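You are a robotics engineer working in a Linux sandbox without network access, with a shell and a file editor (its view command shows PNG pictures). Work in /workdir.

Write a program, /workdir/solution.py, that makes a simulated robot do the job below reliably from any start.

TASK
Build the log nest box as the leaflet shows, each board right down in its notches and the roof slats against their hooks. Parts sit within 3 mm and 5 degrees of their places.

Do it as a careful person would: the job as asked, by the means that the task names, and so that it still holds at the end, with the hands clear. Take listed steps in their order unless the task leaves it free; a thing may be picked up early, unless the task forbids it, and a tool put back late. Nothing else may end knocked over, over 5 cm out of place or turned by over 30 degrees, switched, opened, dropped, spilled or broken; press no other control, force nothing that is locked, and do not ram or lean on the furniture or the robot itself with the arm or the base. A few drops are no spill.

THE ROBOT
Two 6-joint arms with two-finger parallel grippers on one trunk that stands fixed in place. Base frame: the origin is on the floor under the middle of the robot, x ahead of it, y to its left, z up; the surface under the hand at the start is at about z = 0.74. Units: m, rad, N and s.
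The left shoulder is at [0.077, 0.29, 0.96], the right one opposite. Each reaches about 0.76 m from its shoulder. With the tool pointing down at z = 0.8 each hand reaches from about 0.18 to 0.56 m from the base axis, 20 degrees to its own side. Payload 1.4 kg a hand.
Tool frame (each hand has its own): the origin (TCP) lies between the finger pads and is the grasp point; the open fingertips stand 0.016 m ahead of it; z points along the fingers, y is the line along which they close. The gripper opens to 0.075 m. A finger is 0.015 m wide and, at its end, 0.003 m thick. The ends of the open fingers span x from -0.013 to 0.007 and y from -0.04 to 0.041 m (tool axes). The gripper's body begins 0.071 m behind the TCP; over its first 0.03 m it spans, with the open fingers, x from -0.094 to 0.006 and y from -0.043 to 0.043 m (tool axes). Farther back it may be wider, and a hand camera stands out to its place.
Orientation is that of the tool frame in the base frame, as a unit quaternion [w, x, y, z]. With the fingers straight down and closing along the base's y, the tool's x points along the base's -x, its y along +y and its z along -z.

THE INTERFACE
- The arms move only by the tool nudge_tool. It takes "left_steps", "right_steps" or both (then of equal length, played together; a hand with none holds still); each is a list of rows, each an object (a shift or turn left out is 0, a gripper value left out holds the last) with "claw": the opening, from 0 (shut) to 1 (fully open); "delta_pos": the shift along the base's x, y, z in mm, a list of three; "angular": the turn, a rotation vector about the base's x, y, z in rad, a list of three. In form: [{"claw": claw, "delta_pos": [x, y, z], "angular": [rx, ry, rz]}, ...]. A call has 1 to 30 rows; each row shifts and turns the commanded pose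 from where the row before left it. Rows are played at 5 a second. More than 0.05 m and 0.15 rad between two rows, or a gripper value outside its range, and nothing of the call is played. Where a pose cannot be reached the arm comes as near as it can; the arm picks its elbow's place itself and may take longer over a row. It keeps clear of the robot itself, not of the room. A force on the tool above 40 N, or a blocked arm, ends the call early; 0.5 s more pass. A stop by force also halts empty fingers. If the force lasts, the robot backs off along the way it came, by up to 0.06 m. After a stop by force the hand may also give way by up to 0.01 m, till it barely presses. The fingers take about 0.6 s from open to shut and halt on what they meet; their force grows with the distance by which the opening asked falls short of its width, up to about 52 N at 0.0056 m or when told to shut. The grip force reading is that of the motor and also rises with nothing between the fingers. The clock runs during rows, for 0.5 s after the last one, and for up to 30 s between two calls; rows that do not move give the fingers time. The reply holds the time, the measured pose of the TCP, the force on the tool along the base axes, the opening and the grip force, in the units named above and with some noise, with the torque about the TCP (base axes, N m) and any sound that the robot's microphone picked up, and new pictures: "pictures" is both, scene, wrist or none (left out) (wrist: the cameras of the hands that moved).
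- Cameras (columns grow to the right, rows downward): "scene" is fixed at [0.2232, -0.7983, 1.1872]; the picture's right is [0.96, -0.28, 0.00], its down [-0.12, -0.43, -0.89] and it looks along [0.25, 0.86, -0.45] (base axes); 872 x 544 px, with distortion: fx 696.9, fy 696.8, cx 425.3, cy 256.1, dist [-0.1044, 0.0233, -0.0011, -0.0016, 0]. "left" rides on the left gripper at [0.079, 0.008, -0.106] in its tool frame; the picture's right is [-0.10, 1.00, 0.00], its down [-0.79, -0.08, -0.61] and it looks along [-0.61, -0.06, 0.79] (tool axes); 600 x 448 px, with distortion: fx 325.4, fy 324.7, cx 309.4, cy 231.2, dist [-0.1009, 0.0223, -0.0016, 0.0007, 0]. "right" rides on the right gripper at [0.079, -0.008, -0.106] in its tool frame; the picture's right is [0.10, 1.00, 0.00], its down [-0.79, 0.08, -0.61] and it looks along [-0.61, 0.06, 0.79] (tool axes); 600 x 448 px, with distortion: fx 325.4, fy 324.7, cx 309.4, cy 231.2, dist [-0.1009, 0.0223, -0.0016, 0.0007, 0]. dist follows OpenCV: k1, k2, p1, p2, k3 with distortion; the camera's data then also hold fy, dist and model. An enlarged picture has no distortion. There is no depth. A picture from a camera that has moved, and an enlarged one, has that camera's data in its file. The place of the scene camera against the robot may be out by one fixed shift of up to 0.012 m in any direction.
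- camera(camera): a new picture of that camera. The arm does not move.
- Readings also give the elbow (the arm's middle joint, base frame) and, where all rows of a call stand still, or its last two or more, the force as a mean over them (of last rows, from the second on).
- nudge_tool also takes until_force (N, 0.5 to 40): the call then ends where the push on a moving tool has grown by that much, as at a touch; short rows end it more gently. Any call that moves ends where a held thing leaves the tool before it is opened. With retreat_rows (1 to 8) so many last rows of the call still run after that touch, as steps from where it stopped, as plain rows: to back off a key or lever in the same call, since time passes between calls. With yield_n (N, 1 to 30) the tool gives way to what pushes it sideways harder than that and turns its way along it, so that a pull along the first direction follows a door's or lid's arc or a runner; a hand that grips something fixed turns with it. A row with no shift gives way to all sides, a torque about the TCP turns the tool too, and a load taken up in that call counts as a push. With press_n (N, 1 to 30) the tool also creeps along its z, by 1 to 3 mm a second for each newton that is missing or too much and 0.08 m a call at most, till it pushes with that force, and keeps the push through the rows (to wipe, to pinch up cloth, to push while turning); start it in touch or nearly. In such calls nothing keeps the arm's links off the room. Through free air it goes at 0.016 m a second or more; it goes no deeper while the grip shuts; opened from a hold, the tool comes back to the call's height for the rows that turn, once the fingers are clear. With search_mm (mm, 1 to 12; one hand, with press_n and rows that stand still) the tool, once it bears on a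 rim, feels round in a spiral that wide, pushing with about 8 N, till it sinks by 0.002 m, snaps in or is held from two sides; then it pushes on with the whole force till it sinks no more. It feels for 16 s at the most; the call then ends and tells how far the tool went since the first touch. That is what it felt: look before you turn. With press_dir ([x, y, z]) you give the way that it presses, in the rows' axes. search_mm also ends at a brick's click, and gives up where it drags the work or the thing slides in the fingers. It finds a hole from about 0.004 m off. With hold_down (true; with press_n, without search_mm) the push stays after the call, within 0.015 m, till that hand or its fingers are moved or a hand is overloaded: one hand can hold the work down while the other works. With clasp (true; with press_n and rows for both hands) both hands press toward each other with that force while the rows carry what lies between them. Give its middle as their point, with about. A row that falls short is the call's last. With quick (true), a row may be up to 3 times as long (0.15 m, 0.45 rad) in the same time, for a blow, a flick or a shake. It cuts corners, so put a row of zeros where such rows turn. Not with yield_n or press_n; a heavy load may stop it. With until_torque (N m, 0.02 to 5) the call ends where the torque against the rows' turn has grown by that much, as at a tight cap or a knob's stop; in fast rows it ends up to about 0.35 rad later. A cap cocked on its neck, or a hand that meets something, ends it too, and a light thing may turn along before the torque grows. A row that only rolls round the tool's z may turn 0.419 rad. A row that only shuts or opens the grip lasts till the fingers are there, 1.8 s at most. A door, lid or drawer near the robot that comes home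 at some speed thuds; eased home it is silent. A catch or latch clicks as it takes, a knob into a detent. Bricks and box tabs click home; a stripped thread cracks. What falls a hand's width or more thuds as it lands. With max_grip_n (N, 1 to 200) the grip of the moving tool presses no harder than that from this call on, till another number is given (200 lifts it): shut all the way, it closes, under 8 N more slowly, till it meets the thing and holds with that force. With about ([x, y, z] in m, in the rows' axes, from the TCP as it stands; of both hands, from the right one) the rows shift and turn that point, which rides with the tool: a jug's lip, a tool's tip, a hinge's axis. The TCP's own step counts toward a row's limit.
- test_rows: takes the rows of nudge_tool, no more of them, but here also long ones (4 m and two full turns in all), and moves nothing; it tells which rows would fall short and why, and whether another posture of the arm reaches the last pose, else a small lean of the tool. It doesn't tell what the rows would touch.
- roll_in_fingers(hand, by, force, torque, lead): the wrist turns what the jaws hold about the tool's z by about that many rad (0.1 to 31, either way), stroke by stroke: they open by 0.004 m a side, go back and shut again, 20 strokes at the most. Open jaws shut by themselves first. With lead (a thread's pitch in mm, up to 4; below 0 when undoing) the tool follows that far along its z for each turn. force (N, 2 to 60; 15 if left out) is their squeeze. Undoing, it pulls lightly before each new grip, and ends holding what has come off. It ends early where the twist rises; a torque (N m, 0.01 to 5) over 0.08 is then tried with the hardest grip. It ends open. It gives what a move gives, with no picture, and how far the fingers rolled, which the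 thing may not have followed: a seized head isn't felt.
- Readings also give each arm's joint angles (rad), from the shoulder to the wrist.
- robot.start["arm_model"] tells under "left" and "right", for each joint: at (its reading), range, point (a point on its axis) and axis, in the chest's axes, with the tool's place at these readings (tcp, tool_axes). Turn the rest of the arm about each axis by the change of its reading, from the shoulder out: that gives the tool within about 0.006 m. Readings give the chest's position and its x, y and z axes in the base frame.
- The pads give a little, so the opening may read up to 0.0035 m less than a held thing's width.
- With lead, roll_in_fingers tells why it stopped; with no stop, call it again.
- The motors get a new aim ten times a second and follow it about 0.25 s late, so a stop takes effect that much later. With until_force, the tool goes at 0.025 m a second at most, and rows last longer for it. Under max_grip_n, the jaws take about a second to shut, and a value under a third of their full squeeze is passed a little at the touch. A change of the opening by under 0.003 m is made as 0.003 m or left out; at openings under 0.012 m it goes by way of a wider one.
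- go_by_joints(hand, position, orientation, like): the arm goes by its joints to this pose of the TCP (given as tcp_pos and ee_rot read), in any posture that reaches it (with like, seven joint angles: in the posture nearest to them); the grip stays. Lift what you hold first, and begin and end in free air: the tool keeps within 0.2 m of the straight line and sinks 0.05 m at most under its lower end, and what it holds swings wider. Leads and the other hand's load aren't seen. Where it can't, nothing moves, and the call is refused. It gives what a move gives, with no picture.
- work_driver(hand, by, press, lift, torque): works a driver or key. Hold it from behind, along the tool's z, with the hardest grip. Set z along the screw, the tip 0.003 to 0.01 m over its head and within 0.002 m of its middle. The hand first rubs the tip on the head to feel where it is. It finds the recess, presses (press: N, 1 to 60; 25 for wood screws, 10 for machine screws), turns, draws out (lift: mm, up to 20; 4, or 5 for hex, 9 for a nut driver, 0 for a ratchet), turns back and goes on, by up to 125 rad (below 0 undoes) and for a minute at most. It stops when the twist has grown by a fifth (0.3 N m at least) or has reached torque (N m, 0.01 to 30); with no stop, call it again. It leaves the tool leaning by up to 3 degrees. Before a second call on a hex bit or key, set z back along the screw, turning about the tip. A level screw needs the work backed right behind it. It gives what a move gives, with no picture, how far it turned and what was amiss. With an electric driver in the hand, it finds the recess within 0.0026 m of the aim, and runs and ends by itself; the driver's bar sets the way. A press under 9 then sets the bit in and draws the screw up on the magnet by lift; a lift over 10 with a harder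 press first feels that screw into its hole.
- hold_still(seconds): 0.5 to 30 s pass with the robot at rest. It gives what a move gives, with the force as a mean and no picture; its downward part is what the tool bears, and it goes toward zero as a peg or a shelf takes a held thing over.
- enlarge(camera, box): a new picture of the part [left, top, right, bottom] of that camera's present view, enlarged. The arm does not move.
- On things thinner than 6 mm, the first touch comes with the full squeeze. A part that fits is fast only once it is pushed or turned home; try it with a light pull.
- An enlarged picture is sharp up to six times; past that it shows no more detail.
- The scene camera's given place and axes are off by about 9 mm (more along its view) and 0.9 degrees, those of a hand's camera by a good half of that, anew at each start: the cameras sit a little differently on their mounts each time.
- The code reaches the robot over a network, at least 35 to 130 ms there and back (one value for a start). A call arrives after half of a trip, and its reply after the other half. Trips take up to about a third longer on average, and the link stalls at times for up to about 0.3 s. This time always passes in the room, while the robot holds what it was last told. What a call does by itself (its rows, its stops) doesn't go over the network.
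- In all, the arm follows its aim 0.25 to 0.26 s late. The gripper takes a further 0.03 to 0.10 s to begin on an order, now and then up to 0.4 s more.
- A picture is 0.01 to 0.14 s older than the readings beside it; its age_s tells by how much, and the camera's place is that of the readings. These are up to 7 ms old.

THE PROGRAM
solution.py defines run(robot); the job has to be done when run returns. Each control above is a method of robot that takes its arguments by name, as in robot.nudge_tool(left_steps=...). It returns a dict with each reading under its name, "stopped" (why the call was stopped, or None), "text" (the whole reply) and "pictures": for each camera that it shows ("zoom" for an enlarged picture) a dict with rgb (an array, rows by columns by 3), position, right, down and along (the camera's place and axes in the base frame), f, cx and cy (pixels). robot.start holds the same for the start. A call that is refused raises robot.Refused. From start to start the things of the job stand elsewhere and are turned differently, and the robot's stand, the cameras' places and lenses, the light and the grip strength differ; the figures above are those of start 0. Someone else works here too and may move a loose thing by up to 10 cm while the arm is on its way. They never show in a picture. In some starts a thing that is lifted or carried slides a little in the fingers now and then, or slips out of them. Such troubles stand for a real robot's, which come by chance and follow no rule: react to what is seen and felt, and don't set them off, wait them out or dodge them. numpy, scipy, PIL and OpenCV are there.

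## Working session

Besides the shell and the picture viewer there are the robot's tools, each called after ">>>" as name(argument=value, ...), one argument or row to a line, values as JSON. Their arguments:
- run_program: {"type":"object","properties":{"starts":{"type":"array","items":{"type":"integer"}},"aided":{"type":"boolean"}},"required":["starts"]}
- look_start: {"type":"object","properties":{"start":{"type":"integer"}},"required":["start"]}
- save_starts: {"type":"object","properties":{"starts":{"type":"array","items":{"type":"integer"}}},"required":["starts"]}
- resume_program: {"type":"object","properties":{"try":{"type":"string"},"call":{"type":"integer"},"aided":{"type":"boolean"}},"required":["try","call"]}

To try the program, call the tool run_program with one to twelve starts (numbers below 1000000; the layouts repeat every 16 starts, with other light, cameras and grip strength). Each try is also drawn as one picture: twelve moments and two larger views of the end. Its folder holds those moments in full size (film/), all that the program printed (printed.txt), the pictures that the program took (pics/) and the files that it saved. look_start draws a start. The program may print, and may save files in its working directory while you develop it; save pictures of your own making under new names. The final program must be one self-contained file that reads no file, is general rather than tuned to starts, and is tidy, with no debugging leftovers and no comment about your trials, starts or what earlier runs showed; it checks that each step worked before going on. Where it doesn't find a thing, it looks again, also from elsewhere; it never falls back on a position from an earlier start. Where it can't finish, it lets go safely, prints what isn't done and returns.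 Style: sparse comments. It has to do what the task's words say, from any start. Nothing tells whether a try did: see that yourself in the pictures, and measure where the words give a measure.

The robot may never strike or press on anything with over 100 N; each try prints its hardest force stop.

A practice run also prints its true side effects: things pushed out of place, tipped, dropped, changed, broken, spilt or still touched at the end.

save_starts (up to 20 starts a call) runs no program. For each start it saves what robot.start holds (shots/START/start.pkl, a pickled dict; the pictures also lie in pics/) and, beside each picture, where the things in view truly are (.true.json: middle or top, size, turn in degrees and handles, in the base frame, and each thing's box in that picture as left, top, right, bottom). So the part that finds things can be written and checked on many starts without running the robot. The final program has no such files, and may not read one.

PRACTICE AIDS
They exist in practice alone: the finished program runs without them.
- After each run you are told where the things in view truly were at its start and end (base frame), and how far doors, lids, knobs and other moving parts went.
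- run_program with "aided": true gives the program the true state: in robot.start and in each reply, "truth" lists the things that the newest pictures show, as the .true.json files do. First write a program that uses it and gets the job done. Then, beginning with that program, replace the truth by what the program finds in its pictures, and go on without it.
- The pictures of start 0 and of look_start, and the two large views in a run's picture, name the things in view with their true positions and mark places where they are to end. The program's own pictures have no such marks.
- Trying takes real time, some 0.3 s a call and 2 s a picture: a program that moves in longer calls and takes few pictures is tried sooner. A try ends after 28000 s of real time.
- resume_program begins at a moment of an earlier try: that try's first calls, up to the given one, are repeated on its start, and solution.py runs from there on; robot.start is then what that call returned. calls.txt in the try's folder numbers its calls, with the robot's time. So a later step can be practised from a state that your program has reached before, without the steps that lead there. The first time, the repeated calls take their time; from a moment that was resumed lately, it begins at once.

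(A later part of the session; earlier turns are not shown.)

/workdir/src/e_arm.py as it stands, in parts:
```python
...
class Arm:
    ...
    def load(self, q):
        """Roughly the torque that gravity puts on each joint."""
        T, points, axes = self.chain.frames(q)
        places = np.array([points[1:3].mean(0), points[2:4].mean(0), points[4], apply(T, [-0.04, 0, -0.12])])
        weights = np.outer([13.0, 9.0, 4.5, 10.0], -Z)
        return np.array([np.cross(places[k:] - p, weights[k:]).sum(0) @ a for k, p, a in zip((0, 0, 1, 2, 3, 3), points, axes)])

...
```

```bash
cd /workdir && cat src/c_vision.py src/d_belief.py
```

```text
# ---------------------------------------------------------------- pictures and edge fitting

def camera_pose(picture):
    u, _, v = np.linalg.svd(np.array([picture["right"], picture["down"], picture["along"]]).T)
    return pose(picture["position"], u @ v)


class View:
    """An undistorted picture from a camera, with the hand that stands in its way."""

    def __init__(self, picture, camera, hand=None):
        self.rgb, self.camera, self.hand = picture["rgb"], camera, hand
        self.f, self.centre = picture["f"], np.array([picture["cx"], picture["cy"]])
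        self.size = np.array(self.rgb.shape[1::-1])
        self.tone = np.log(cv2.GaussianBlur(self.rgb.astype(np.float32), (0, 0), 0.8) + 20)

    @property
    def eye(self):
        return self.camera.T[:3, 3]

    @property
    def riders(self):
        return [Body(self.hand, self.camera.T @ inv(self.camera.local))] if self.hand else []

    def project(self, points):
        c = (points - self.eye) @ self.camera.T[:3, :3]
        return c[..., :2] / np.maximum(c[..., 2:], 1e-3) * self.f + self.centre, c[..., 2]

    def rays(self, pixels):
        c = np.concatenate([(pixels - self.centre) / self.f, np.ones(pixels.shape[:-1] + (1,))], -1)
        return c @ self.camera.T[:3, :3].T

    def inside(self, pixels, margin=2):
        return np.all((pixels >= margin) & (pixels <= self.size - 1 - margin), -1)

    def frames(self, shape, T):
        return self.inside(self.project(apply(T, shape.corners))[0], -4).all()

    def lookup(self, pixels):
        p = pixels.astype(np.float32)
        return cv2.remap(self.tone, p[..., 0], p[..., 1], cv2.INTER_LINEAR, borderMode=cv2.BORDER_REPLICATE)

    def edge_maps(self):
        """Half-size maps of edges in brightness and in hue, one for each of twelve directions."""
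        small = cv2.resize(self.tone, None, fx=0.5, fy=0.5, interpolation=cv2.INTER_AREA)
        small, maps = cv2.GaussianBlur(small, (0, 0), 0.5), []
        for plane in (small.mean(2), 2 * (small[..., 0] - small[..., 1])):
            gx, gy = (cv2.Sobel(plane, cv2.CV_32F, *d, scale=0.125) for d in ((1, 0), (0, 1)))
            size = np.hypot(gx, gy) + 1e-6
            for a in np.arange(12) * 30 * DEG:
                facing = np.clip((gx * math.cos(a) + gy * math.sin(a)) / size, 0, 1) ** 6
                maps.append(cv2.GaussianBlur(facing * size / (size + 0.06), (0, 0), 0.8))
        maps = np.array(maps)
        maps[:, [0, -1]] = maps[:, :, [0, -1]] = 0
        return maps

    def segments(self):
        """Straight edges in the picture, longest first."""
        planes = (self.tone.mean(2) - 3) * 95, (self.tone[..., 0] - self.tone[..., 1]) * 200 + 110
        found = [cv2.createLineSegmentDetector().detect(p.clip(0, 255).astype(np.uint8))[0] for p in planes]
        ends = np.vstack([np.zeros((0, 1, 4))] + [f for f in found if f is not None]).reshape(-1, 2, 2)
        length = np.linalg.norm(ends[:, 1] - ends[:, 0], axis=1)
        order = np.argsort(-length)
        return ends[order[length[order] > 22]]


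def cast(origin, rays, bodies):
    """For each ray: the depth of the first hit, the body's index (or -1) and the face's normal."""
    depth, index, normal = np.full(len(rays), np.inf), np.full(len(rays), -1), np.tile(Z, (len(rays), 1))
    for k, body in enumerate(bodies):
        shape, R = body.shape, body.T[:3, :3]
        o, d = (origin - body.T[:3, 3]) @ R, rays @ R + 1e-12
        a, b = (shape.low - o) / d, (shape.high - o) / d
        near, far = np.minimum(a, b).max(1), np.maximum(a, b).min(1)
        some = np.flatnonzero((near < far) & (far > 0) & (near < depth))
        if not len(some):
            continue
        slope = (d[some] @ shape.planes[..., :3].reshape(-1, 3).T).reshape(len(some), *shape.planes.shape[:2]) + 1e-15
        t = -(shape.planes[..., :3] @ o + shape.planes[..., 3]) / slope
        entry = np.where(slope < 0, t, -np.inf)
        first = entry.max(2)
        first[(first > np.where(slope > 0, t, np.inf).min(2)) | (first < 0)] = np.inf
        piece, rows = first.argmin(1), np.arange(len(some))
        hit = first[rows, piece] < depth[some]
        face = entry[rows, piece].argmax(1)
        depth[some[hit]], index[some[hit]] = first[rows, piece][hit], k
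        normal[some[hit]] = shape.planes[piece[hit], face[hit], :3] @ R.T
    return depth, index, normal


MAT_TONE = np.log([105.0, 118.0, 105.0])


def expected_tone(index, normal, bodies):
    tones = np.array([b.shape.tone for b in bodies] + [MAT_TONE])[index]
    return tones + np.log(0.65 + 0.35 * np.clip(normal[:, 2:], -0.5, 1))


class Edges:
    """Points on the edges of some bodies that one view should show, each with the contrast to expect."""

    def __init__(self, view, targets, others=(), spacing=6.0):
        riders = view.riders
        bodies = targets + [b for b in others if b not in targets] + riders
        self.view, self.targets = view, targets
        owner, local, tangent = [], [], []
        for k, body in enumerate(targets):
            ends = body.shape.edges
            px, depth = view.project(apply(body.T, ends))
            counts = np.minimum(np.linalg.norm(px[:, 1] - px[:, 0], axis=1) / spacing + 0.4, 70).astype(int)
            counts[depth.min(1) < 0.01] = 0
            which = np.repeat(np.arange(len(ends)), counts)
            along = (np.arange(len(which)) - np.repeat(np.cumsum(counts) - counts, counts) + 0.5) / counts[which]
            step = ends[which, 1] - ends[which, 0]
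            owner.append(np.full(len(which), k))
            local.append(ends[which, 0] + along[:, None] * step)
            tangent.append(step / np.linalg.norm(step, axis=1, keepdims=True) @ body.T[:3, :3].T)
        self.owner, self.local, tangent = np.concatenate(owner), np.vstack(local), np.vstack(tangent)
        points = self.points()
        px, depth = view.project(points)
        along = view.project(points + tangent * 1e-4)[0] - px
        self.normal = along[:, ::-1] * [1, -1] / (np.linalg.norm(along, axis=1, keepdims=True) + 1e-12)
        keep = view.inside(px, 4)
        keep[keep] = cast(view.eye, view.rays(px[keep]), bodies)[0] > depth[keep] - 0.6 * MM
        self.keep(keep)
        px, n = px[keep], keep.sum()
        offsets = np.array([-3.0, -0.6, 0.6, 3.0])[:, None, None]
        _, index, facing = cast(view.eye, view.rays(px + offsets * self.normal).reshape(-1, 3), bodies)
        tone, index = expected_tone(index, facing, bodies).reshape(4, n, 3), index.reshape(4, n)
        self.contrast = tone[2] - tone[1]
        self.open = (index[1] < 0) != (index[2] < 0)
        clutter = np.maximum(np.linalg.norm(tone[0] - tone[1], axis=1), np.linalg.norm(tone[3] - tone[2], axis=1))
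        size = np.linalg.norm(self.contrast, axis=1)
        racked = points[keep, 2] < MAT + 0.009
        self.weight = np.clip(size / 0.5, 0, 1) * np.where(clutter > 0.15, 0.4, 1.0) * np.where(racked, 0.3, 1.0)
        self.keep((size > 0.1) & np.all(index < len(bodies) - len(riders), 0))

    def keep(self, mask):
        for name in ("owner", "local", "normal", "contrast", "open", "weight"):
            if hasattr(self, name):
                setattr(self, name, getattr(self, name)[mask])

    def points(self):
        T = np.array([b.T for b in self.targets])[self.owner]
        return np.einsum("nij,nj->ni", T[:, :3, :3], self.local) + T[:, :3, 3]

    def match(self, reach):
        """Finds up to three candidate places for each point along its normal, with their strengths."""
        self.found = self.strength = np.zeros((0, 3))
        if not len(self.owner):
            return
        px = self.view.project(self.points())[0]
        offsets = np.arange(-reach - 1, reach + 1.01, 0.5)
        line = px[:, None] + offsets[None, :, None] * self.normal[:, None]
        side = 1.5 * (self.normal[:, ::-1] * [1, -1])[:, None]
        colour = np.exp(sum(self.view.lookup(line + k * side) for k in (-1, 0, 1)) / 3)
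        slope = (colour[:, 4:] - colour[:, :-4]) / colour.mean(1, keepdims=True)
        unit = self.contrast / np.linalg.norm(self.contrast, axis=1, keepdims=True)
        unsigned = np.where(self.open, 0.6, 0.15)[:, None] * np.linalg.norm(slope, axis=2)
        s = np.maximum(np.einsum("nkc,nc->nk", slope, unit), unsigned)
        peak = np.where((s[:, 1:-1] > s[:, :-2]) & (s[:, 1:-1] >= s[:, 2:]), s[:, 1:-1], 0)
        best = np.argsort(-peak, axis=1)[:, :3]
        a, b, c = (np.take_along_axis(s, best + k, 1) for k in range(3))
        fine = np.clip(0.5 * (a - c) / np.minimum(a - 2 * b + c, -1e-9), -0.5, 0.5)
        self.found = np.sum(px * self.normal, 1)[:, None] + offsets[best + 3] + 0.5 * fine
        strength = np.take_along_axis(peak, best, 1)
        self.strength = np.clip((strength - 0.03) / 0.12, 0, 1) * np.sqrt(strength / (strength[:, :1] + 1e-9))

    def residuals(self, scale):
        """The miss in pixels of the likeliest candidate of each point, and how much to believe it."""
        miss = self.found - np.sum(self.view.project(self.points())[0] * self.normal, 1)[:, None]
        belief = self.strength / (1 + (miss / scale) ** 2) ** 2
        pick = belief.argmax(1)[:, None]
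        return np.take_along_axis(miss, pick, 1)[:, 0], np.take_along_axis(belief, pick, 1)[:, 0]

    def gradients(self):
        """The points, and how each one's pixel moves along its normal as it moves in the room."""
        points, R = self.points(), self.view.camera.T[:3, :3]
        c = (points - self.view.eye) @ R
        g = np.c_[self.normal, -np.sum(self.normal * c[:, :2], 1) / c[:, 2]] * self.view.f / c[:, 2:]
        return points, g @ R.T

    def scores(self, points):
        """For each row of trial places (one for every point), how much like these edges the picture is there."""
        w, h = self.view.size // 2
        parts = np.c_[self.contrast.mean(1), 2 * (self.contrast[:, 0] - self.contrast[:, 1])]
        channel = np.abs(parts).argmax(1)
        toward = self.normal * np.sign(parts[np.arange(len(parts)), channel])[:, None]
        layer = channel * 12 + np.round(np.arctan2(toward[:, 1], toward[:, 0]) / (30 * DEG)).astype(int) % 12
        at = (self.view.project(points)[0].clip(-9, 9999) * 0.5 + 0.25).astype(np.int32)
        seen = self.view.edge_maps[layer, at[..., 1].clip(0, h - 1), at[..., 0].clip(0, w - 1)]
        return seen @ self.weight / (self.weight.sum() + 3)

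    def tally(self):
        """For each body: how much edge should show, and how much of it does."""
        self.match(3)
        n = len(self.targets)
        return np.bincount(self.owner, self.weight, n), np.bincount(self.owner, self.residuals(1.5)[1] * self.weight, n)

    def agreement(self):
        """The share of the edges that shows: of all, and of those that fix the first body along its length."""
        self.match(3)
        belief, slope = self.residuals(1.5)[1], self.gradients()[1]
        lengthwise = self.weight * (np.abs(slope @ self.targets[0].T[:3, 0]) > 0.25 * np.linalg.norm(slope, axis=1))
        return belief @ self.weight / (self.weight.sum() + 3), belief @ lengthwise / (lengthwise.sum() + 1)


def solve(view, bodies, others, means, covariance, stages=((8, 3.0), (4, 1.5), (3, 1.0))):
    """Moves the camera and the bodies to fit the picture, given their joint prior. Returns the new covariance."""
    things, information = [view.camera] + bodies, np.linalg.inv(covariance)
    for reach, scale in stages:
        edges = Edges(view, bodies, others)
        edges.match(reach)
        rows = np.arange(len(edges.owner))
        for step in range(5):
            miss, belief = edges.residuals(scale * max(1.0, 2.0 - 0.5 * step))
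            points, slope = edges.gradients()
            origins = np.array([b.T[:3, 3] for b in bodies])[edges.owner]
            J = np.zeros((len(rows), len(things), 6))
            J[:, 0] = -np.c_[slope, np.cross(points - view.eye, slope)]
            J[rows, edges.owner + 1] = np.c_[slope, np.cross(points - origins, slope)]
            J, w = J.reshape(len(rows), 6 * len(things)), belief * edges.weight / (1.5 * scale) ** 2
            H = information + J.T @ (J * w[:, None])
            pull = information @ np.concatenate([difference(T, t.T) for T, t in zip(means, things)])
            for thing, d in zip(things, np.linalg.solve(H, pull + J.T @ (miss * w)).reshape(-1, 6)):
                thing.T = nudged(thing.T, d)
    return np.linalg.inv(H)


def likeliest_motion(edges, T, covariance, samples=3000):
    """Tries motions of all the edges about T, drawn from a covariance, and returns the best as a transform."""
    edges.keep(np.arange(len(edges.owner)) % (len(edges.owner) // 160 + 1) == 0)
    levers, random = edges.points() - T[:3, 3], np.random.default_rng(0)
    root, best = np.linalg.cholesky(covariance), np.zeros((1, 6))
    for width in (1.3, 0.4, 0.15):
        z = np.vstack([best, best[np.arange(samples) % len(best)] + width * random.standard_normal((samples, 6))])
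        d = z @ root.T
        moved = levers @ Rotation.from_rotvec(d[:, 3:]).as_matrix().transpose(0, 2, 1) + d[:, None, :3] + T[:3, 3]
        best = z[np.argsort(0.002 * (z * z).sum(1) - edges.scores(moved))[:10]]
    return nudged(T, root @ best[0]) @ inv(T)


def resting_guesses(view, segment, shape, rest, height):
    """Poses of a resting shape that lay one of its long upper edges on a straight edge in the picture."""
    rays = view.rays(segment)
    n = np.cross(*rays)
    ends = apply(shift(z=height) @ rest, shape.edges)
    long = np.linalg.norm(ends[:, 1] - ends[:, 0], axis=1) > 0.07
    upper = ends[:, :, 2].max(1) > height + 0.011
    seen = set()
    for a, b in ends[long & upper]:
        u, middle = b - a, (a + b) / 2
        ray = rays.mean(0)
        on = view.eye + ray * (middle[2] - view.eye[2]) / ray[2]
        ratio = -n[2] * u[2] / (norm(n[:2]) * norm(u[:2]) + 1e-12)
        if abs(ratio) > 1 or ray[2] > -0.15:
            continue
        for sign in (1, -1):
            yaw = math.atan2(n[1], n[0]) - math.atan2(u[1], u[0]) + sign * math.acos(ratio)
            T = turn(Z * yaw)
            T = pose(on - apply(T, middle)) @ T @ shift(z=height) @ rest
            key = tuple(np.round(np.r_[T[:3, 3], np.sort(apply(T, shape.corners)[:, 0])[:8]], 4))
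            if key not in seen:
                seen.add(key)
                yield T, np.cross(n, Z) / norm(n[:2])


def colour_of(view, body, others):
    """The median tone of what shows of a body."""
    corners = view.project(apply(body.T, body.shape.corners))[0].clip(0, view.size - 1)
    pixels = np.stack(np.meshgrid(*np.linspace(corners.min(0), corners.max(0), 24).T), -1).reshape(-1, 2)
    pixels = pixels[cast(view.eye, view.rays(pixels), [body] + others + view.riders)[1] == 0]
    return np.median(view.lookup(pixels[None])[0], 0) if len(pixels) else np.zeros(3)


# ---------------------------------------------------------------- what is known, and how well

class Belief:
    """A Kalman filter over the arms' errors and the poses of cameras and parts. Parents come before their riders."""

    def __init__(self):
        self.sizes, self.P = {}, np.zeros((0, 0))

    def block(self, thing):
        start = sum(self.sizes[t] for t in itertools.takewhile(lambda t: t is not thing, self.sizes))
        return slice(start, start + self.sizes[thing])

    def add(self, thing, covariance):
        self.sizes[thing], self.P = len(covariance), block_diag(self.P, covariance)
        return thing

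    def drop(self, thing):
        block = self.block(thing)
        self.P = np.delete(np.delete(self.P, block, 0), block, 1)
        del self.sizes[thing]

    def blur(self, thing, covariance, keep=1.0):
        block = self.block(thing)
        self.P[block] *= np.reshape(keep, (-1, 1))
        self.P[:, block] *= keep
        self.P[block, block] += covariance

    def refresh(self):
        for thing in self.sizes:
            thing.refresh()

    def jacobian(self, thing):
        J = np.zeros((6, len(self.P)))
        J[:, self.block(thing)] = thing.levers()
        return J + carry(thing.T[:3, 3] - thing.parent.T[:3, 3]) @ self.jacobian(thing.parent) if thing.parent else J

    def between(self, thing, other):
        """The covariance of one thing's pose as seen from another."""
        J = self.jacobian(thing) - carry(thing.T[:3, 3] - other.T[:3, 3]) @ self.jacobian(other)
        return J @ self.P @ J.T

    def prior(self, things):
        """The things' joint prior, as poses, covariance and the gain that leads back to the state."""
        found = [t.T for t in things]
        self.refresh()
        means, J = [t.T for t in things], np.vstack([self.jacobian(t) for t in things])
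        for thing, T in zip(things, found):
            thing.T = T
        S = J @ self.P @ J.T
        return means, S, np.linalg.solve(S, J @ self.P).T

    def absorb(self, things, covariance):
        """Takes in the poses that the things have been fitted to, and their covariance."""
        means, S, gain = self.prior(things)
        step = gain @ np.concatenate([difference(t.T, T) for t, T in zip(things, means)])
        self.P -= gain @ (S - covariance) @ gain.T
        self.P = (self.P + self.P.T) / 2
        for thing in self.sizes:
            thing.correct(step[self.block(thing)])
        self.refresh()
```

```bash
cd /workdir && cat src/e_arm.py src/f_bench.py tmp/dev.py
```

```text
# ---------------------------------------------------------------- one arm

class Slipped(Exception):
    """A step did not go as planned; the scene has to be looked at again."""


class Arm:
    """Moves one hand to true poses. Its errors: joint offsets, sag per N m, backlash, the base's place, and the rest."""
    OFFSET, SAG, LASH, BASE, REST = slice(0, 6), slice(6, 12), slice(12, 18), slice(18, 24), slice(24, 30)
    SPREAD = np.r_[0.025, 0.025, 0.025, 0.05, 0.05, 0.05, 0, 0.003, 0.004, 0.015, 0.015, 0, 0.002, 0, 0, 0, 0.002, 0.002,
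                   0.015, 0.008, 0.008, 0.005, 0.005, 0, 0.001, 0.001, 0.001, 0.005, 0.005, 0.005]
    STICTION = np.array([0.0025, 0.007, 0.007, 0.004, 0.003, 0.003])
    parent = None

    def __init__(self, robot, side, belief):
        start = robot.start
        self.robot, self.side, self.belief = robot, side, belief
        self.sign = 1 if side == "left" else -1
        self.chain = Chain(start["arm_model"][side], start["chest position"])
        self.errors, self.lash, self.held = np.zeros(30), np.zeros(6), None
        self.read = self.command = self.T = self.reading(start)
        self.q, self.gap = self.chain.inverse(self.read), start[side + "_finger_gap"]
        self.mount = inv(self.read) @ camera_pose(start["pictures"][side])
        belief.add(self, np.diag(self.SPREAD ** 2))
        loose = spun(self.mount) @ scatter((3, 3, 7), 0.35) @ spun(self.mount).T
        self.camera = belief.add(Body(None, self.T @ self.mount, self), loose)

    def reading(self, reply):
        return pose(reply[self.side + "_tcp_pos"], Rotation.from_quat(np.roll(reply[self.side + "_ee_rot"], -1)).as_matrix())

    def load(self, q):
        """Roughly the torque that gravity puts on each joint."""
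        T, points, axes = self.chain.frames(q)
        places = np.array([points[1:3].mean(0), points[2:4].mean(0), points[4], apply(T, [-0.04, 0, -0.12])])
        weights = np.outer([13.0, 9.0, 4.5, 10.0], -Z)
        return np.array([np.cross(places[k:] - p, weights[k:]).sum(0) @ a for k, p, a in zip((0, 0, 1, 2, 3, 3), points, axes)])

    def bent(self, q):
        return q + self.errors[self.OFFSET] + self.errors[self.SAG] * self.load(q) + self.errors[self.LASH] * self.lash

    def truly(self, read):
        q = self.chain.inverse(read)
        T = nudged(read, difference(self.chain.forward(self.bent(q)), self.chain.forward(q)))
        return nudged(T, carry(T[:3, 3] - self.chain.point[0]) @ self.errors[self.BASE] + self.errors[self.REST])

    def aim(self, T):
        """What the readings say when the tool is truly at T."""
        read = T
        for _ in range(3):
            read = nudged(read, difference(T, self.truly(read)))
        return read

    def levers(self):
        T, points, axes = self.chain.frames(self.bent(self.q))
        J = np.c_[np.cross(axes, T[:3, 3] - points), axes].T
        return np.c_[J, J * self.load(self.q), J * self.lash, carry(T[:3, 3] - points[0]), np.eye(6)]

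    def correct(self, d):
        self.errors += d

    def refresh(self):
        self.T = self.truly(self.read)

    def sense(self, read):
        """Takes a new reading; the part of the error that no joint explains fades with the way gone."""
        d, q = difference(read, self.read), self.chain.inverse(read)
        keep = np.ones(30)
        keep[self.REST] = math.exp(-norm(d[:3]) / 0.2 - norm(d[3:]))
        self.errors *= keep
        self.belief.blur(self, np.diag(self.SPREAD ** 2 * (1 - keep ** 2)), keep)
        self.lash = np.clip(self.lash + (q - self.q) / 0.004, -1, 1)
        self.read, self.q = read, q
        self.belief.refresh()

    def view(self):
        height, width = self.robot.start["pictures"][self.side]["rgb"].shape[:2]
        picture = self.robot.enlarge(camera=self.side, box=[0, 0, width, height])["pictures"]["zoom"]
        self.sense(camera_pose(picture) @ inv(self.mount))
        return View(picture, self.camera, make_hand(round(self.gap / MM)))

    def play(self, poses, gap=None, **options):
        """Runs through commanded poses, a row each. Returns why it stopped early, if it did."""
        for first in range(0, len(poses), 30):
            rows = []
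            for T in poses[first:first + 30]:
                d, self.command = difference(T, self.command), T
                rows.append({"delta_pos": (d[:3] / MM).tolist(), "angular": d[3:].tolist()})
                if gap is not None:
                    rows[-1]["claw"] = min(gap / 0.075, 1.0)
            reply = self.robot.nudge_tool(**{self.side + "_steps": rows}, **options)
            self.gap = reply[self.side + "_finger_gap"]
            self.sense(self.reading(reply))
            if reply["stopped"]:
                self.command = self.read
                return reply["stopped"]
        return None

    def rows(self, joints, step):
        """Commanded poses along straight legs in joint space, easing in and out of the whole way."""
        joints = np.array(joints)
        fine = np.vstack([np.linspace(a, b, 8, endpoint=False) for a, b in zip(joints, joints[1:])] + [joints[-1]])
        poses = [self.chain.forward(q) for q in fine]
        moves = np.array([difference(b, a) for a, b in zip(poses, poses[1:])])
        way = np.cumsum(np.maximum(np.linalg.norm(moves[:, :3], axis=1) / step, np.linalg.norm(moves[:, 3:], axis=1) / 0.13))
        count = int(way[-1] + 1.7)
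        sizes = np.minimum(1.0, 0.55 * (1 + np.minimum(np.arange(count), np.arange(count)[::-1])))
        sizes = sizes if sizes.sum() >= way[-1] else np.r_[sizes[:1], 1.0, sizes[1:]]
        marks = np.cumsum(sizes) / sizes.sum() * way[-1]
        return [self.chain.forward([np.interp(m, np.r_[0, way], column) for column in fine.T]) for m in marks]

    def move(self, *stations, step=0.04, gap=None, **options):
        """Goes through true poses, leading the last by the joints' stiction."""
        joints = [self.chain.inverse(self.command)] + [self.chain.inverse(self.aim(T)) for T in stations]
        before = joints[-2] if len(stations) > 1 else self.q
        error, lead = joints[-1] - before, joints[0] - self.q
        along = np.sign(error) * np.clip(np.sign(error) * lead, self.STICTION, 3 * self.STICTION)
        if np.abs(joints[-1] - self.q).max() > 0.15:
            along, lead = np.sign(error) * self.STICTION, np.zeros(6)
        joints[-1] = joints[-1] + np.where(np.abs(error) > 0.25 * self.STICTION, along, np.clip(lead, -self.STICTION, self.STICTION))
        return self.play(self.rows(joints, step), gap, **options)

    def miss(self, T):
        d = difference(T, self.T)
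        return norm(d[:3]) + 0.04 * norm(d[3:])

    def settle(self, T, tolerance=0.0012, tries=3):
        for _ in range(tries):
            if self.miss(T) > tolerance:
                self.move(T)

    def grip(self, gap, **options):
        return self.play([self.command], gap, **options)


# ---------------------------------------------------------------- finding and following the parts

ON_MAT, ANYHOW = scatter((30, 30, 0.3), (0.25, 0.25, 15)), scatter((30, 30, 8), (6, 6, 15))


class Bench:
    """The parts that have been seen, kept up to date from the hands' cameras."""

    def __init__(self, robot):
        self.belief = Belief()
        self.arms = [Arm(robot, side, self.belief) for side in ("left", "right")]

    @property
    def parts(self):
        return [t for t in self.belief.sizes if isinstance(t, Body) and t.shape in KIT]

    def family(self, body):
        return [body] + [p for p in self.parts if p.parent is body]

    def fit(self, view, bodies, others):
        """Fits camera and bodies to the picture without yet believing it; returns their covariance."""
        means, covariance, _ = self.belief.prior([view.camera] + bodies)
        return solve(view, bodies, others, means, covariance)

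    def align(self, view, bodies, others, move_camera):
        """A coarse search, for when the bodies may show many pixels from where they are expected."""
        edges = Edges(view, bodies, others)
        if not len(edges.owner):
            return
        lead = bodies[np.bincount(edges.owner, edges.weight).argmax()]
        covariance = self.belief.between(lead, view.camera)
        reach = np.sqrt(np.trace(covariance[:3, :3]) + 0.003 * np.trace(covariance[3:, 3:]))
        if reach * view.f / norm(lead.T[:3, 3] - view.eye) > 4:
            motion = likeliest_motion(edges, lead.T, covariance)
            riding = [p for p in self.parts if p.parent is view.camera.parent]
            for thing in [view.camera] + riding if move_camera else bodies:
                thing.T = (inv(motion) if move_camera else motion) @ thing.T

    def see_fingers(self, view):
        """Finds where the camera really sits on its hand."""
        hand, arm = view.hand, view.camera.parent
        fingers, view.hand = self.belief.add(Body(hand, arm.T, arm), scatter(0.3, 0.1)), None
        self.align(view, [fingers], [], True)
        covariance = self.fit(view, [fingers], [])
        if Edges(view, [fingers]).agreement()[0] > 0.5:
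            self.belief.absorb([view.camera, fingers], covariance)
        self.belief.drop(fingers)
        self.belief.refresh()
        view.hand = hand

    def follow(self, view):
        """Fits the known parts to a picture. Returns those it confirms and those it contradicts."""
        parts, doubted = self.parts, []
        due = Edges(view, parts).tally()[0] if parts else []
        seen = [p for p, d in zip(parts, due) if d > 4]
        while seen:
            self.belief.refresh()
            fixed = [p for p in seen if not isinstance(p.parent, Arm)]
            for group in [fixed] + [[p] for p in seen if p not in fixed]:
                if group:
                    self.align(view, group, parts, group is fixed)
            covariance = self.fit(view, seen, parts)
            due, shown = Edges(view, seen, parts).tally()
            poor = shown < 0.3 * due
            if not poor.any():
                self.belief.absorb([view.camera] + seen, covariance)
                break
            doubted += [p for p, bad, d in zip(seen, poor, due) if bad and d > 15]
            seen = [p for p, bad in zip(seen, poor) if not bad]
        self.belief.refresh()
        return seen, doubted

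    def try_out(self, view, shape, T, rest):
        """Fits a guessed part, on the mat if that will do, else at any height. Keeps it if the picture bears it out."""
        flat, others, trials = level(*T[:2, 3], MAT, heading(T @ inv(rest))) @ rest, self.parts, []
        for covariance, handicap in ((ON_MAT, 0), (ANYHOW, 0.06)):
            body = self.belief.add(Body(shape, flat), covariance)
            body.T = T
            self.fit(view, [body], others)
            fitted = self.fit(view, [body], others)
            whole, ends = Edges(view, [body], others).agreement()
            hue = np.abs(np.diff(colour_of(view, body, others) - shape.tone)).max()
            clash = clearance(shape, [body.T], others)[0] < -0.004
            if DEBUG: DEBUG('try', shape.name, body.T, whole, ends, hue, clash, covariance is ON_MAT)
            if whole > 0.6 and ends > 0.4 and hue < 0.17 and not clash:
                trials.append((whole - handicap, covariance, body.T, view.camera.T, fitted))
            self.belief.drop(body)
            self.belief.refresh()
            if not 0.3 < whole < 0.8:
                break
        if trials:
            _, covariance, T, camera, fitted = max(trials, key=lambda t: t[0])
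            body = self.belief.add(Body(shape, flat), covariance)
            body.T, view.camera.T = T, camera
            self.belief.absorb([view.camera, body], fitted)
        return bool(trials)

    def unexplained(self, view, segment):
        across = np.diff(segment, axis=0)[0, ::-1] * [1, -1]
        pixels = np.linspace(*segment, 7)[1:-1, None] + np.outer((-3, 3), across / norm(across))
        hit = cast(view.eye, view.rays(pixels.reshape(-1, 2)), self.parts + view.riders)[1].reshape(5, 2) >= 0
        return view.lookup(pixels).mean(0)[hit.mean(0) < 0.5] if hit.any(1).mean() < 0.7 else []

    def guesses(self, view, shapes):
        """Likely poses of parts on the straight edges that no known part explains, best first."""
        found, slides = [], np.arange(-0.066, 0.067, 0.003)
        for segment in view.segments:
            ray = view.rays(segment.mean(0))
            spot = view.eye + ray * (MAT + 0.02 - view.eye[2]) / min(ray[2], -1e-3)
            if not (0.1 < spot[0] < 0.75 and abs(spot[1]) < 0.65) or norm(spot - view.eye) > 0.6:
                continue
            tones = self.unexplained(view, segment)
            for shape in shapes:
                if not any(np.abs(np.diff(tone - shape.tone)).max() < 0.17 for tone in tones):
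                    continue
                for rest in shape.rests:
                    for T, along in resting_guesses(view, segment, shape, rest, MAT):
                        edges = Edges(view, [Body(shape, T)], spacing=9.0)
                        if edges.weight.sum() > 10:
                            scores = edges.scores(edges.points() + np.outer(slides, along)[:, None])
                            T = pose(along * slides[scores.argmax()]) @ T
                            if view.frames(shape, T):
                                found.append((scores.max(), shape, T, rest, segment))
        return sorted(found, key=lambda g: -g[0])

    def discover(self, view, shapes):
        """Adds the parts of these shapes that the picture shows and that are not known yet."""
        camera, failed = view.camera.T, []
        for score, shape, T, rest, segment in self.guesses(view, shapes):
            if score < 0.15 or len(failed) > 12:
                break
            if any(s is shape and norm(T[:3, 3] - p) < 0.012 for s, p in failed) or not len(self.unexplained(view, segment)):
                continue
            if not self.try_out(view, shape, T, rest):
                failed.append((shape, T[:3, 3]))
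            elif norm(rotvec(view.camera.T @ inv(camera))) > DEG:
                return self.discover(view, shapes)

    def look(self, arm, wanted=(), fingers=False):
        view = arm.view()
        if fingers:
            self.see_fingers(view)
        seen, doubted = self.follow(view)
        for part in doubted:
            if DEBUG: DEBUG('lost', part.shape.name, part.T)
            self.belief.drop(part)
        if wanted:
            self.discover(view, wanted)
        return view
import glob,pickle,json,time,sys
DEBUG=None
for f in sorted(glob.glob('/workdir/src/[a-y]_*.py')): exec(compile(open(f).read(),f,'exec'))
np.set_printoptions(precision=2,suppress=True,linewidth=170)
def draw(view,bodies,sc=2,wire=False,gamma=.7):
    im=cv2.resize((255*(view.rgb[...,::-1]/255.)**gamma).astype(np.uint8),None,fx=sc,fy=sc,interpolation=cv2.INTER_CUBIC)
    if not bodies: return im
    e=Edges(view,list(bodies))
    if len(e.owner):
        px=view.project(e.points())[0]
        e.match(3); m,b=e.residuals(1.0)
        for p,bb in zip(px,b):
            cv2.circle(im,tuple(np.round(((p+.5)*sc-.5)*16).astype(int)),int(1.1*16),(0,255,0) if bb>.3 else (255,0,255),-1,cv2.LINE_AA,4)
    for b in bodies if wire else []:
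        px,d=view.project(apply(b.T,b.shape.edges))
        for (a,c),dd in zip(px,d):
            if dd.min()>.01: cv2.line(im,tuple(np.round(((a+.5)*sc-.5)*16).astype(int)),tuple(np.round(((c+.5)*sc-.5)*16).astype(int)),(255,255,0),1,cv2.LINE_AA,4)
    return im
def mont(ims,nc,out='/workdir/tmp/a.png',maxw=1800):
    h=max(i.shape[0] for i in ims); w=max(i.shape[1] for i in ims); nr=(len(ims)+nc-1)//nc
    M=np.zeros((nr*h,nc*w,3),np.uint8)
    for k,i in enumerate(ims): M[k//nc*h:k//nc*h+i.shape[0],k%nc*w:k%nc*w+i.shape[1]]=i
    if M.shape[1]>maxw: M=cv2.resize(M,None,fx=maxw/M.shape[1],fy=maxw/M.shape[1],interpolation=cv2.INTER_AREA)
    cv2.imwrite(out,M)
def tcp(r,h):
    e=r[h+'_ee_rot']; return pose(r[h+'_tcp_pos'],Rotation.from_quat([*e[1:],e[0]]).as_matrix())
def fmt(T): return '(%.1f %.1f %.1f | %.1f tilt %.1f)'%(*(T[:3,3]*1000),heading(T)/DEG,math.acos(min(1,abs(T[2,2])))/DEG)
def show(*a): print(*[fmt(x) if isinstance(x,np.ndarray) and x.shape==(4,4) else '%.2f'%x if isinstance(x,float) else x for x in a])
def load(run):
    d=f'/workdir/runs/{run}'; start,calls=pickle.load(open(d+'/log.pkl','rb'))
    return d,start,calls
def picture(d,calls,i):
    p=dict(calls[i][2]['pictures']['zoom']); p['rgb']=cv2.imread(sorted(glob.glob(d+'/pics/*_zoom.png'),key=lambda f:int(f.split('/')[-1].split('_')[0]))[sum(c[0]=='enlarge' for c in calls[:i])])[...,::-1].copy(); return p
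class Fake:
    Refused=ValueError
    def __init__(s,start): s.start=start
    def enlarge(s,**k): return {'pictures':{'zoom':s.pic}}
```

```bash
cd /workdir && cat tmp/t16.py tmp/exp3.py && ls runs runs/006* && ls start0/pics shots/0 shots/0/pics && python3 -c "
import json;d=json.load(open('shots/0/pics/000_scene.true.json'));print(json.dumps(d)[:3000])"
```

```text
exec(open('/workdir/tmp/dev.py').read())
def truth(n):
    T={}
    for c in ('scene','left','right'):
        for t in json.load(open(f'shots/{n%16}/pics/000_{c}.true.json'))['things']: T[tuple(t['centre'])]=t
    return list(T.values())
def replay(run,verbose=False,pics=()):
    global DEBUG
    d,start,calls=load(run);r=Fake(start);B=Bench(r);ims=[];k=0;t0=time.time()
    log=[];DEBUG=show if verbose else lambda *a:log.append(a)
    for i,c in enumerate(calls):
        if c[0]=='nudge_tool':
            arm=B.arms['right_steps' in c[1]];arm.sense(arm.reading(c[2]))
        else:
            arm=B.arms[c[1]['camera']=='right'];r.pic=picture(d,calls,i);t=time.time()
            v=B.look(arm,KIT if k else (),True)
            if verbose: print('==',k,arm.side,'%.1fs'%(time.time()-t),len(B.parts))
            if k in pics: ims.append(draw(v,B.parts,1.5))
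            k+=1
    TT=truth(int(run.split('start')[1]));out=[]
    for p in B.parts:
        t=min(TT,key=lambda t:norm(np.array(t['centre'][:2])-p.T[:2,3]));e=(p.T[:2,3]-t['centre'][:2])*1000
        if norm(e)<20 and p.shape.name.split()[-1] in t['name'] and abs(p.T[2,2])>.99: out.append(e)
        else: show('   ',p.shape.name,p.T)
    print(run,[sum(p.shape is s for p in B.parts) for s in KIT],'err',np.mean(out,0),np.std(out,0),'lost',sum(l[0]=='lost' for l in log),'%.0fs'%(time.time()-t0))
    if ims: mont(ims,2)
    return B,log
if __name__=='__main__':
  if len(sys.argv)>1: replay('006_start'+sys.argv[1],sys.argv[2]=='v',[int(a) for a in sys.argv[3:]])
  else:
    for n in (1,3,4,5,8,10,13,15):
        B,log=replay(f'006_start{n}')
def tool(x,y,z,yaw=0,pitch=0,roll=0): return level(x,y,z,yaw*DEG)@DOWN@turn(Y*pitch*DEG)@turn(X*roll*DEG)
def run(robot):
    B=Bench(robot); L,R=B.arms
    R.move(tool(.22,-.5,1.0,-45,10)); R.view()
    for arm in (L,R):
        s=arm.sign
        for x,y,z,yaw,p in ((.24,.08,.98,-30,20),(.38,.12,.98,-60,15),(.42,.33,.97,0,0),(.28,.36,.98,10,20),(.22,.5,1.0,45,10))[::s]:
            if s<0 and y==.5: continue
            arm.move(tool(x,s*y,z,s*yaw,p)); arm.view()
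runs:
002_start1
003_start0
004_start0
005_start0
006_start1
006_start10
006_start13
006_start15
006_start3
006_start4
006_start5
006_start8

runs/006_start1:
calls.txt
film
film.png
log.pkl
notes.txt
pics
printed.txt
solution.py

runs/006_start10:
calls.txt
film
film.png
log.pkl
notes.txt
pics
printed.txt
solution.py

runs/006_start13:
calls.txt
film
film.png
log.pkl
notes.txt
pics
printed.txt
solution.py

runs/006_start15:
calls.txt
film
film.png
log.pkl
notes.txt
pics
printed.txt
solution.py

runs/006_start3:
calls.txt
film
film.png
log.pkl
notes.txt
pics
printed.txt
solution.py

runs/006_start4:
calls.txt
film
film.png
log.pkl
notes.txt
pics
printed.txt
solution.py

runs/006_start5:
calls.txt
film
film.png
log.pkl
notes.txt
pics
printed.txt
solution.py

runs/006_start8:
calls.txt
film
film.png
log.pkl
notes.txt
pics
printed.txt
solution.py
shots/0:
pics
start.pkl

shots/0/pics:
000_left.json
000_left.png
000_left.true.json
000_right.json
000_right.png
000_right.true.json
000_scene.json
000_scene.png
000_scene.true.json

start0/pics:
000_left.json
000_left.png
000_right.json
000_right.png
000_scene.json
000_scene.png
{"time_s": 0.0, "things": [{"name": "nest box floor", "centre": [0.393, 0.032, 0.767], "size": [0.164, 0.164, 0.035], "yaw": -26.0, "tilt": 0, "foot_top_z": [0.75, 0.785], "box": [289, 220, 435, 299]}, {"name": "notched wall board", "centre": [0.27, 0.191, 0.77], "size": [0.144, 0.012, 0.04], "yaw": 0.0, "tilt": 0, "foot_top_z": [0.75, 0.79], "box": [212, 197, 312, 235]}, {"name": "notched wall board", "centre": [0.442, 0.19, 0.77], "size": [0.144, 0.012, 0.04], "yaw": 0.0, "tilt": 0, "foot_top_z": [0.75, 0.79], "box": [328, 185, 420, 217]}, {"name": "notched wall board", "centre": [0.27, 0.236, 0.77], "size": [0.144, 0.012, 0.04], "yaw": 0.0, "tilt": 0,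 "foot_top_z": [0.75, 0.79], "box": [212, 187, 307, 213]}, {"name": "notched wall board", "centre": [0.442, 0.235, 0.77], "size": [0.144, 0.012, 0.04], "yaw": 0.0, "tilt": 0, "foot_top_z": [0.75, 0.79], "box": [322, 176, 413, 206]}, {"name": "notched wall board", "centre": [0.27, 0.281, 0.77], "size": [0.144, 0.012, 0.04], "yaw": 0.0, "tilt": 0, "foot_top_z": [0.75, 0.79], "box": [211, 177, 302, 202]}, {"name": "notched wall board", "centre": [0.442, 0.28, 0.77], "size": [0.144, 0.012, 0.04], "yaw": 0.0, "tilt": 0, "foot_top_z": [0.75, 0.79], "box": [318, 167, 405, 196]}, {"name": "notched wall board", "centre": [0.27, 0.326, 0.77], "size": [0.144, 0.012, 0.04], "yaw": 0.0, "tilt": 0, "foot_top_z": [0.75, 0.79], "box": [210, 168, 299, 191]}, {"name": "notched wall board", "centre": [0.442, 0.325, 0.77], "size": [0.144, 0.012, 0.04], "yaw": 0.0, "tilt": 0, "foot_top_z": [0.75, 0.79], "box": [314, 158, 398, 186]}, {"name": "notched wall board", "centre": [0.27, 0.371, 0.77], "size": [0.144, 0.012, 0.04], "yaw": 0.0, "tilt": 0, "foot_top_z": [0.75, 0.79], "box": [209, 160, 295, 181]}, {"name": "notched wall board", "centre": [0.442, 0.37, 0.77], "size": [0.144, 0.012, 0.04], "yaw": 0.0, "tilt": 0, "foot_top_z": [0.75, 0.79], "box": [310, 150, 392, 177]}, {"name": "entrance gable", "centre": [0.272, -0.329, 0.781], "size": [0.161, 0.012, 0.063], "yaw": 0.0, "tilt": 0, "foot_top_z": [0.75, 0.813], "box": [225, 403, 413, 488]}, {"name": "plain gable", "centre": [0.44, -0.33, 0.781], "size": [0.161, 0.012, 0.063], "yaw": 0.0, "tilt": 0, "foot_top_z": [0.75, 0.813], "box": [416, 370, 583, 444]}, {"name": "green roof slat", "centre": [0.271, -0.159, 0.757], "size": [0.038, 0.152, 0.014], "yaw": -90.0, "tilt": 0, "foot_top_z": [0.75, 0.764], "box": [222, 327, 368, 377]}, {"name":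 "green roof slat", "centre": [0.441, -0.16, 0.757], "size": [0.038, 0.152, 0.014], "yaw": -90.0, "tilt": 0, "foot_top_z": [0.75, 0.764], "box": [376, 304, 514, 350]}, {"name": "green roof slat", "centre": [0.271, -0.239, 0.757], "size": [0.038, 0.152, 0.014], "yaw": -90.0, "tilt": 0, "foot_top_z": [0.75, 0.764], "box": [225, 367, 385, 427]}]}
```

View /workdir/start0/pics/000_scene.png

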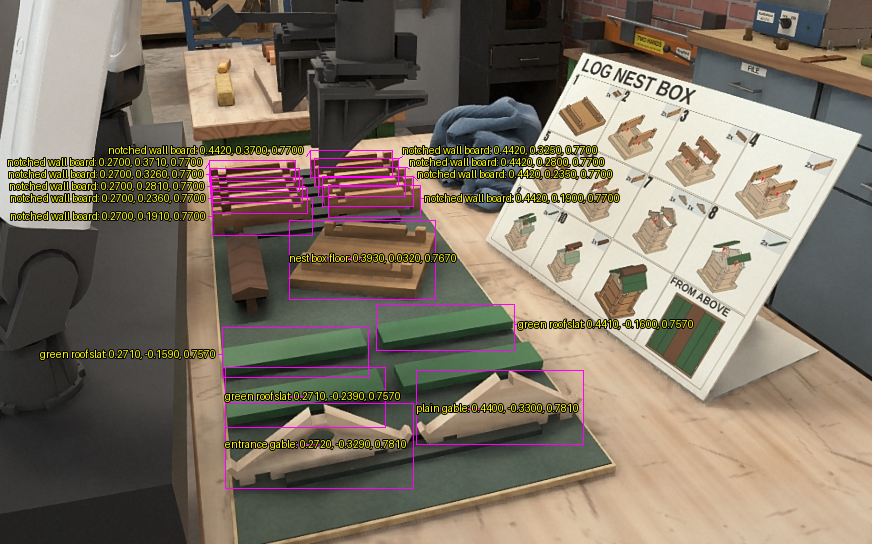

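```bash
cd /workdir && python3 - <<'E'
import pickle,glob
for n in (3,5):
    s,c=pickle.load(open(f'runs/006_start{n}/log.pkl','rb'))
    for k in c:
        if k[0]=='nudge_tool' and 'out of reach' in k[2]['text']:
            print(k[2]['text'][:700]); print(list(k[2].keys())); break
E
sed -n 1,60p runs/005_start0/calls.txt | cut -c1-200 | head -20
```

```text
clock: 2.6
left_tcp_pos: [0.2754, 0.4477, 1.0157]
left_ee_rot: [0.004, -0.001, 1.0, 0.01]
left_force: [-0.7, 0.3, 1.0]
left_torque: [0.02, 0.01, -0.01]
left_finger_gap: 0.075
left_grip_force: 0.1
left_joint angles: [-0.511, 0.094, 0.0, 1.583, 1.449, 1.583, -0.51]
left_elbow: [0.099, 0.3221, 1.2229]
right_tcp_pos: [0.2373, -0.4907, 0.9966]
right_ee_rot: [-0.069, 0.36, 0.93, 0.022]
right_force: [1.2, -1.6, -0.7]
right_torque: [-0.01, -0.03, -0.02]
right_finger_gap: 0.075
right_grip_force: 0.0
right_joint angles: [-0.799, 0.253, 0.0, 1.508, 1.524, 1.588, -0.061]
right_elbow: [0.1201, -0.3621, 1.2161]
right hand out of reach, approached as far as the arm can: row 10 (row 10: joint 4 at its end (
['stopped', 'text', 'clock', 'left_tcp_pos', 'left_ee_rot', 'left_force', 'left_torque', 'left_finger_gap', 'left_grip_force', 'left_joint angles', 'left_elbow', 'right_tcp_pos', 'right_ee_rot', 'right_force', 'right_torque', 'right_finger_gap', 'right_grip_force', 'right_joint angles', 'right_elbow', 'right hand out of reach, approached as far as the arm can', "right joints allow a turn about the tool's z of", 'chest position', 'chest axes', 'pictures']
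clock: 2.8
left_tcp_pos: [0.3126, 0.1224, 0.9717]
left_ee_rot: [0.002, 0.0, 1.0, 0.002]
left_force: [0.3, 0.0, 0.1]
left_torque: [0.0, -0.03, 0.0]
left_finger_gap: 0.0751
left_grip_force: 0.1
left_joint angles: [0.543, 0.279, 0.0, 1.538, 1.323, 1.576, 0.543]
left_elbow: [0.139, 0.2518, 1.214]
right_tcp_pos: [0.2611, -0.4618, 0.996]
right_ee_rot: [-0.075, 0.328, 0.942, 0.016]
right_force: [4.4, -2.5, 2.1]
right_torque: [0.0, 0.08, -0.02]
right_finger_gap: 0.0751
right_grip_force: 0.1
right_joint angles: [-0.667, 0.253, 0.0, 1.513, 1.527, 1.59, 0.005]
right_elbow: [0.1281, -0.3529, 1.216]
right hand out of reach, approached as far as the arm can: row 11 (row 11: joint 4 at its end (1 is at the
['stopped', 'text', 'clock', 'left_tcp_pos', 'left_ee_rot', 'left_force', 'left_torque', 'left_finger_gap', 'left_grip_force', 'left_joint angles', 'left_elbow', 'right_tcp_pos', 'right_ee_rot', 'right_force', 'right_torque', 'right_finger_gap', 'right_grip_force', 'right_joint angles', 'right_elbow', 'right hand out of reach, approached as far as the arm can', "right joints allow a turn about the tool's z of", 'chest position', 'chest axes', 'pictures']
1 2.8 s nudge_tool
2 5.3 s nudge_tool
3 6.1 s nudge_tool
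4 6.2 s enlarge
5 6.2 s enlarge
6 7.2 s nudge_tool
7 7.2 s enlarge
8 8.2 s nudge_tool
9 8.3 s enlarge
10 9.2 s nudge_tool
11 9.3 s enlarge
12 9.4 s enlarge
13 10.3 s nudge_tool
14 10.4 s enlarge
15 11.6 s nudge_tool
16 12.3 s nudge_tool
17 12.4 s enlarge
18 12.4 s enlarge
19 13.4 s nudge_tool
20 13.5 s enlarge
```

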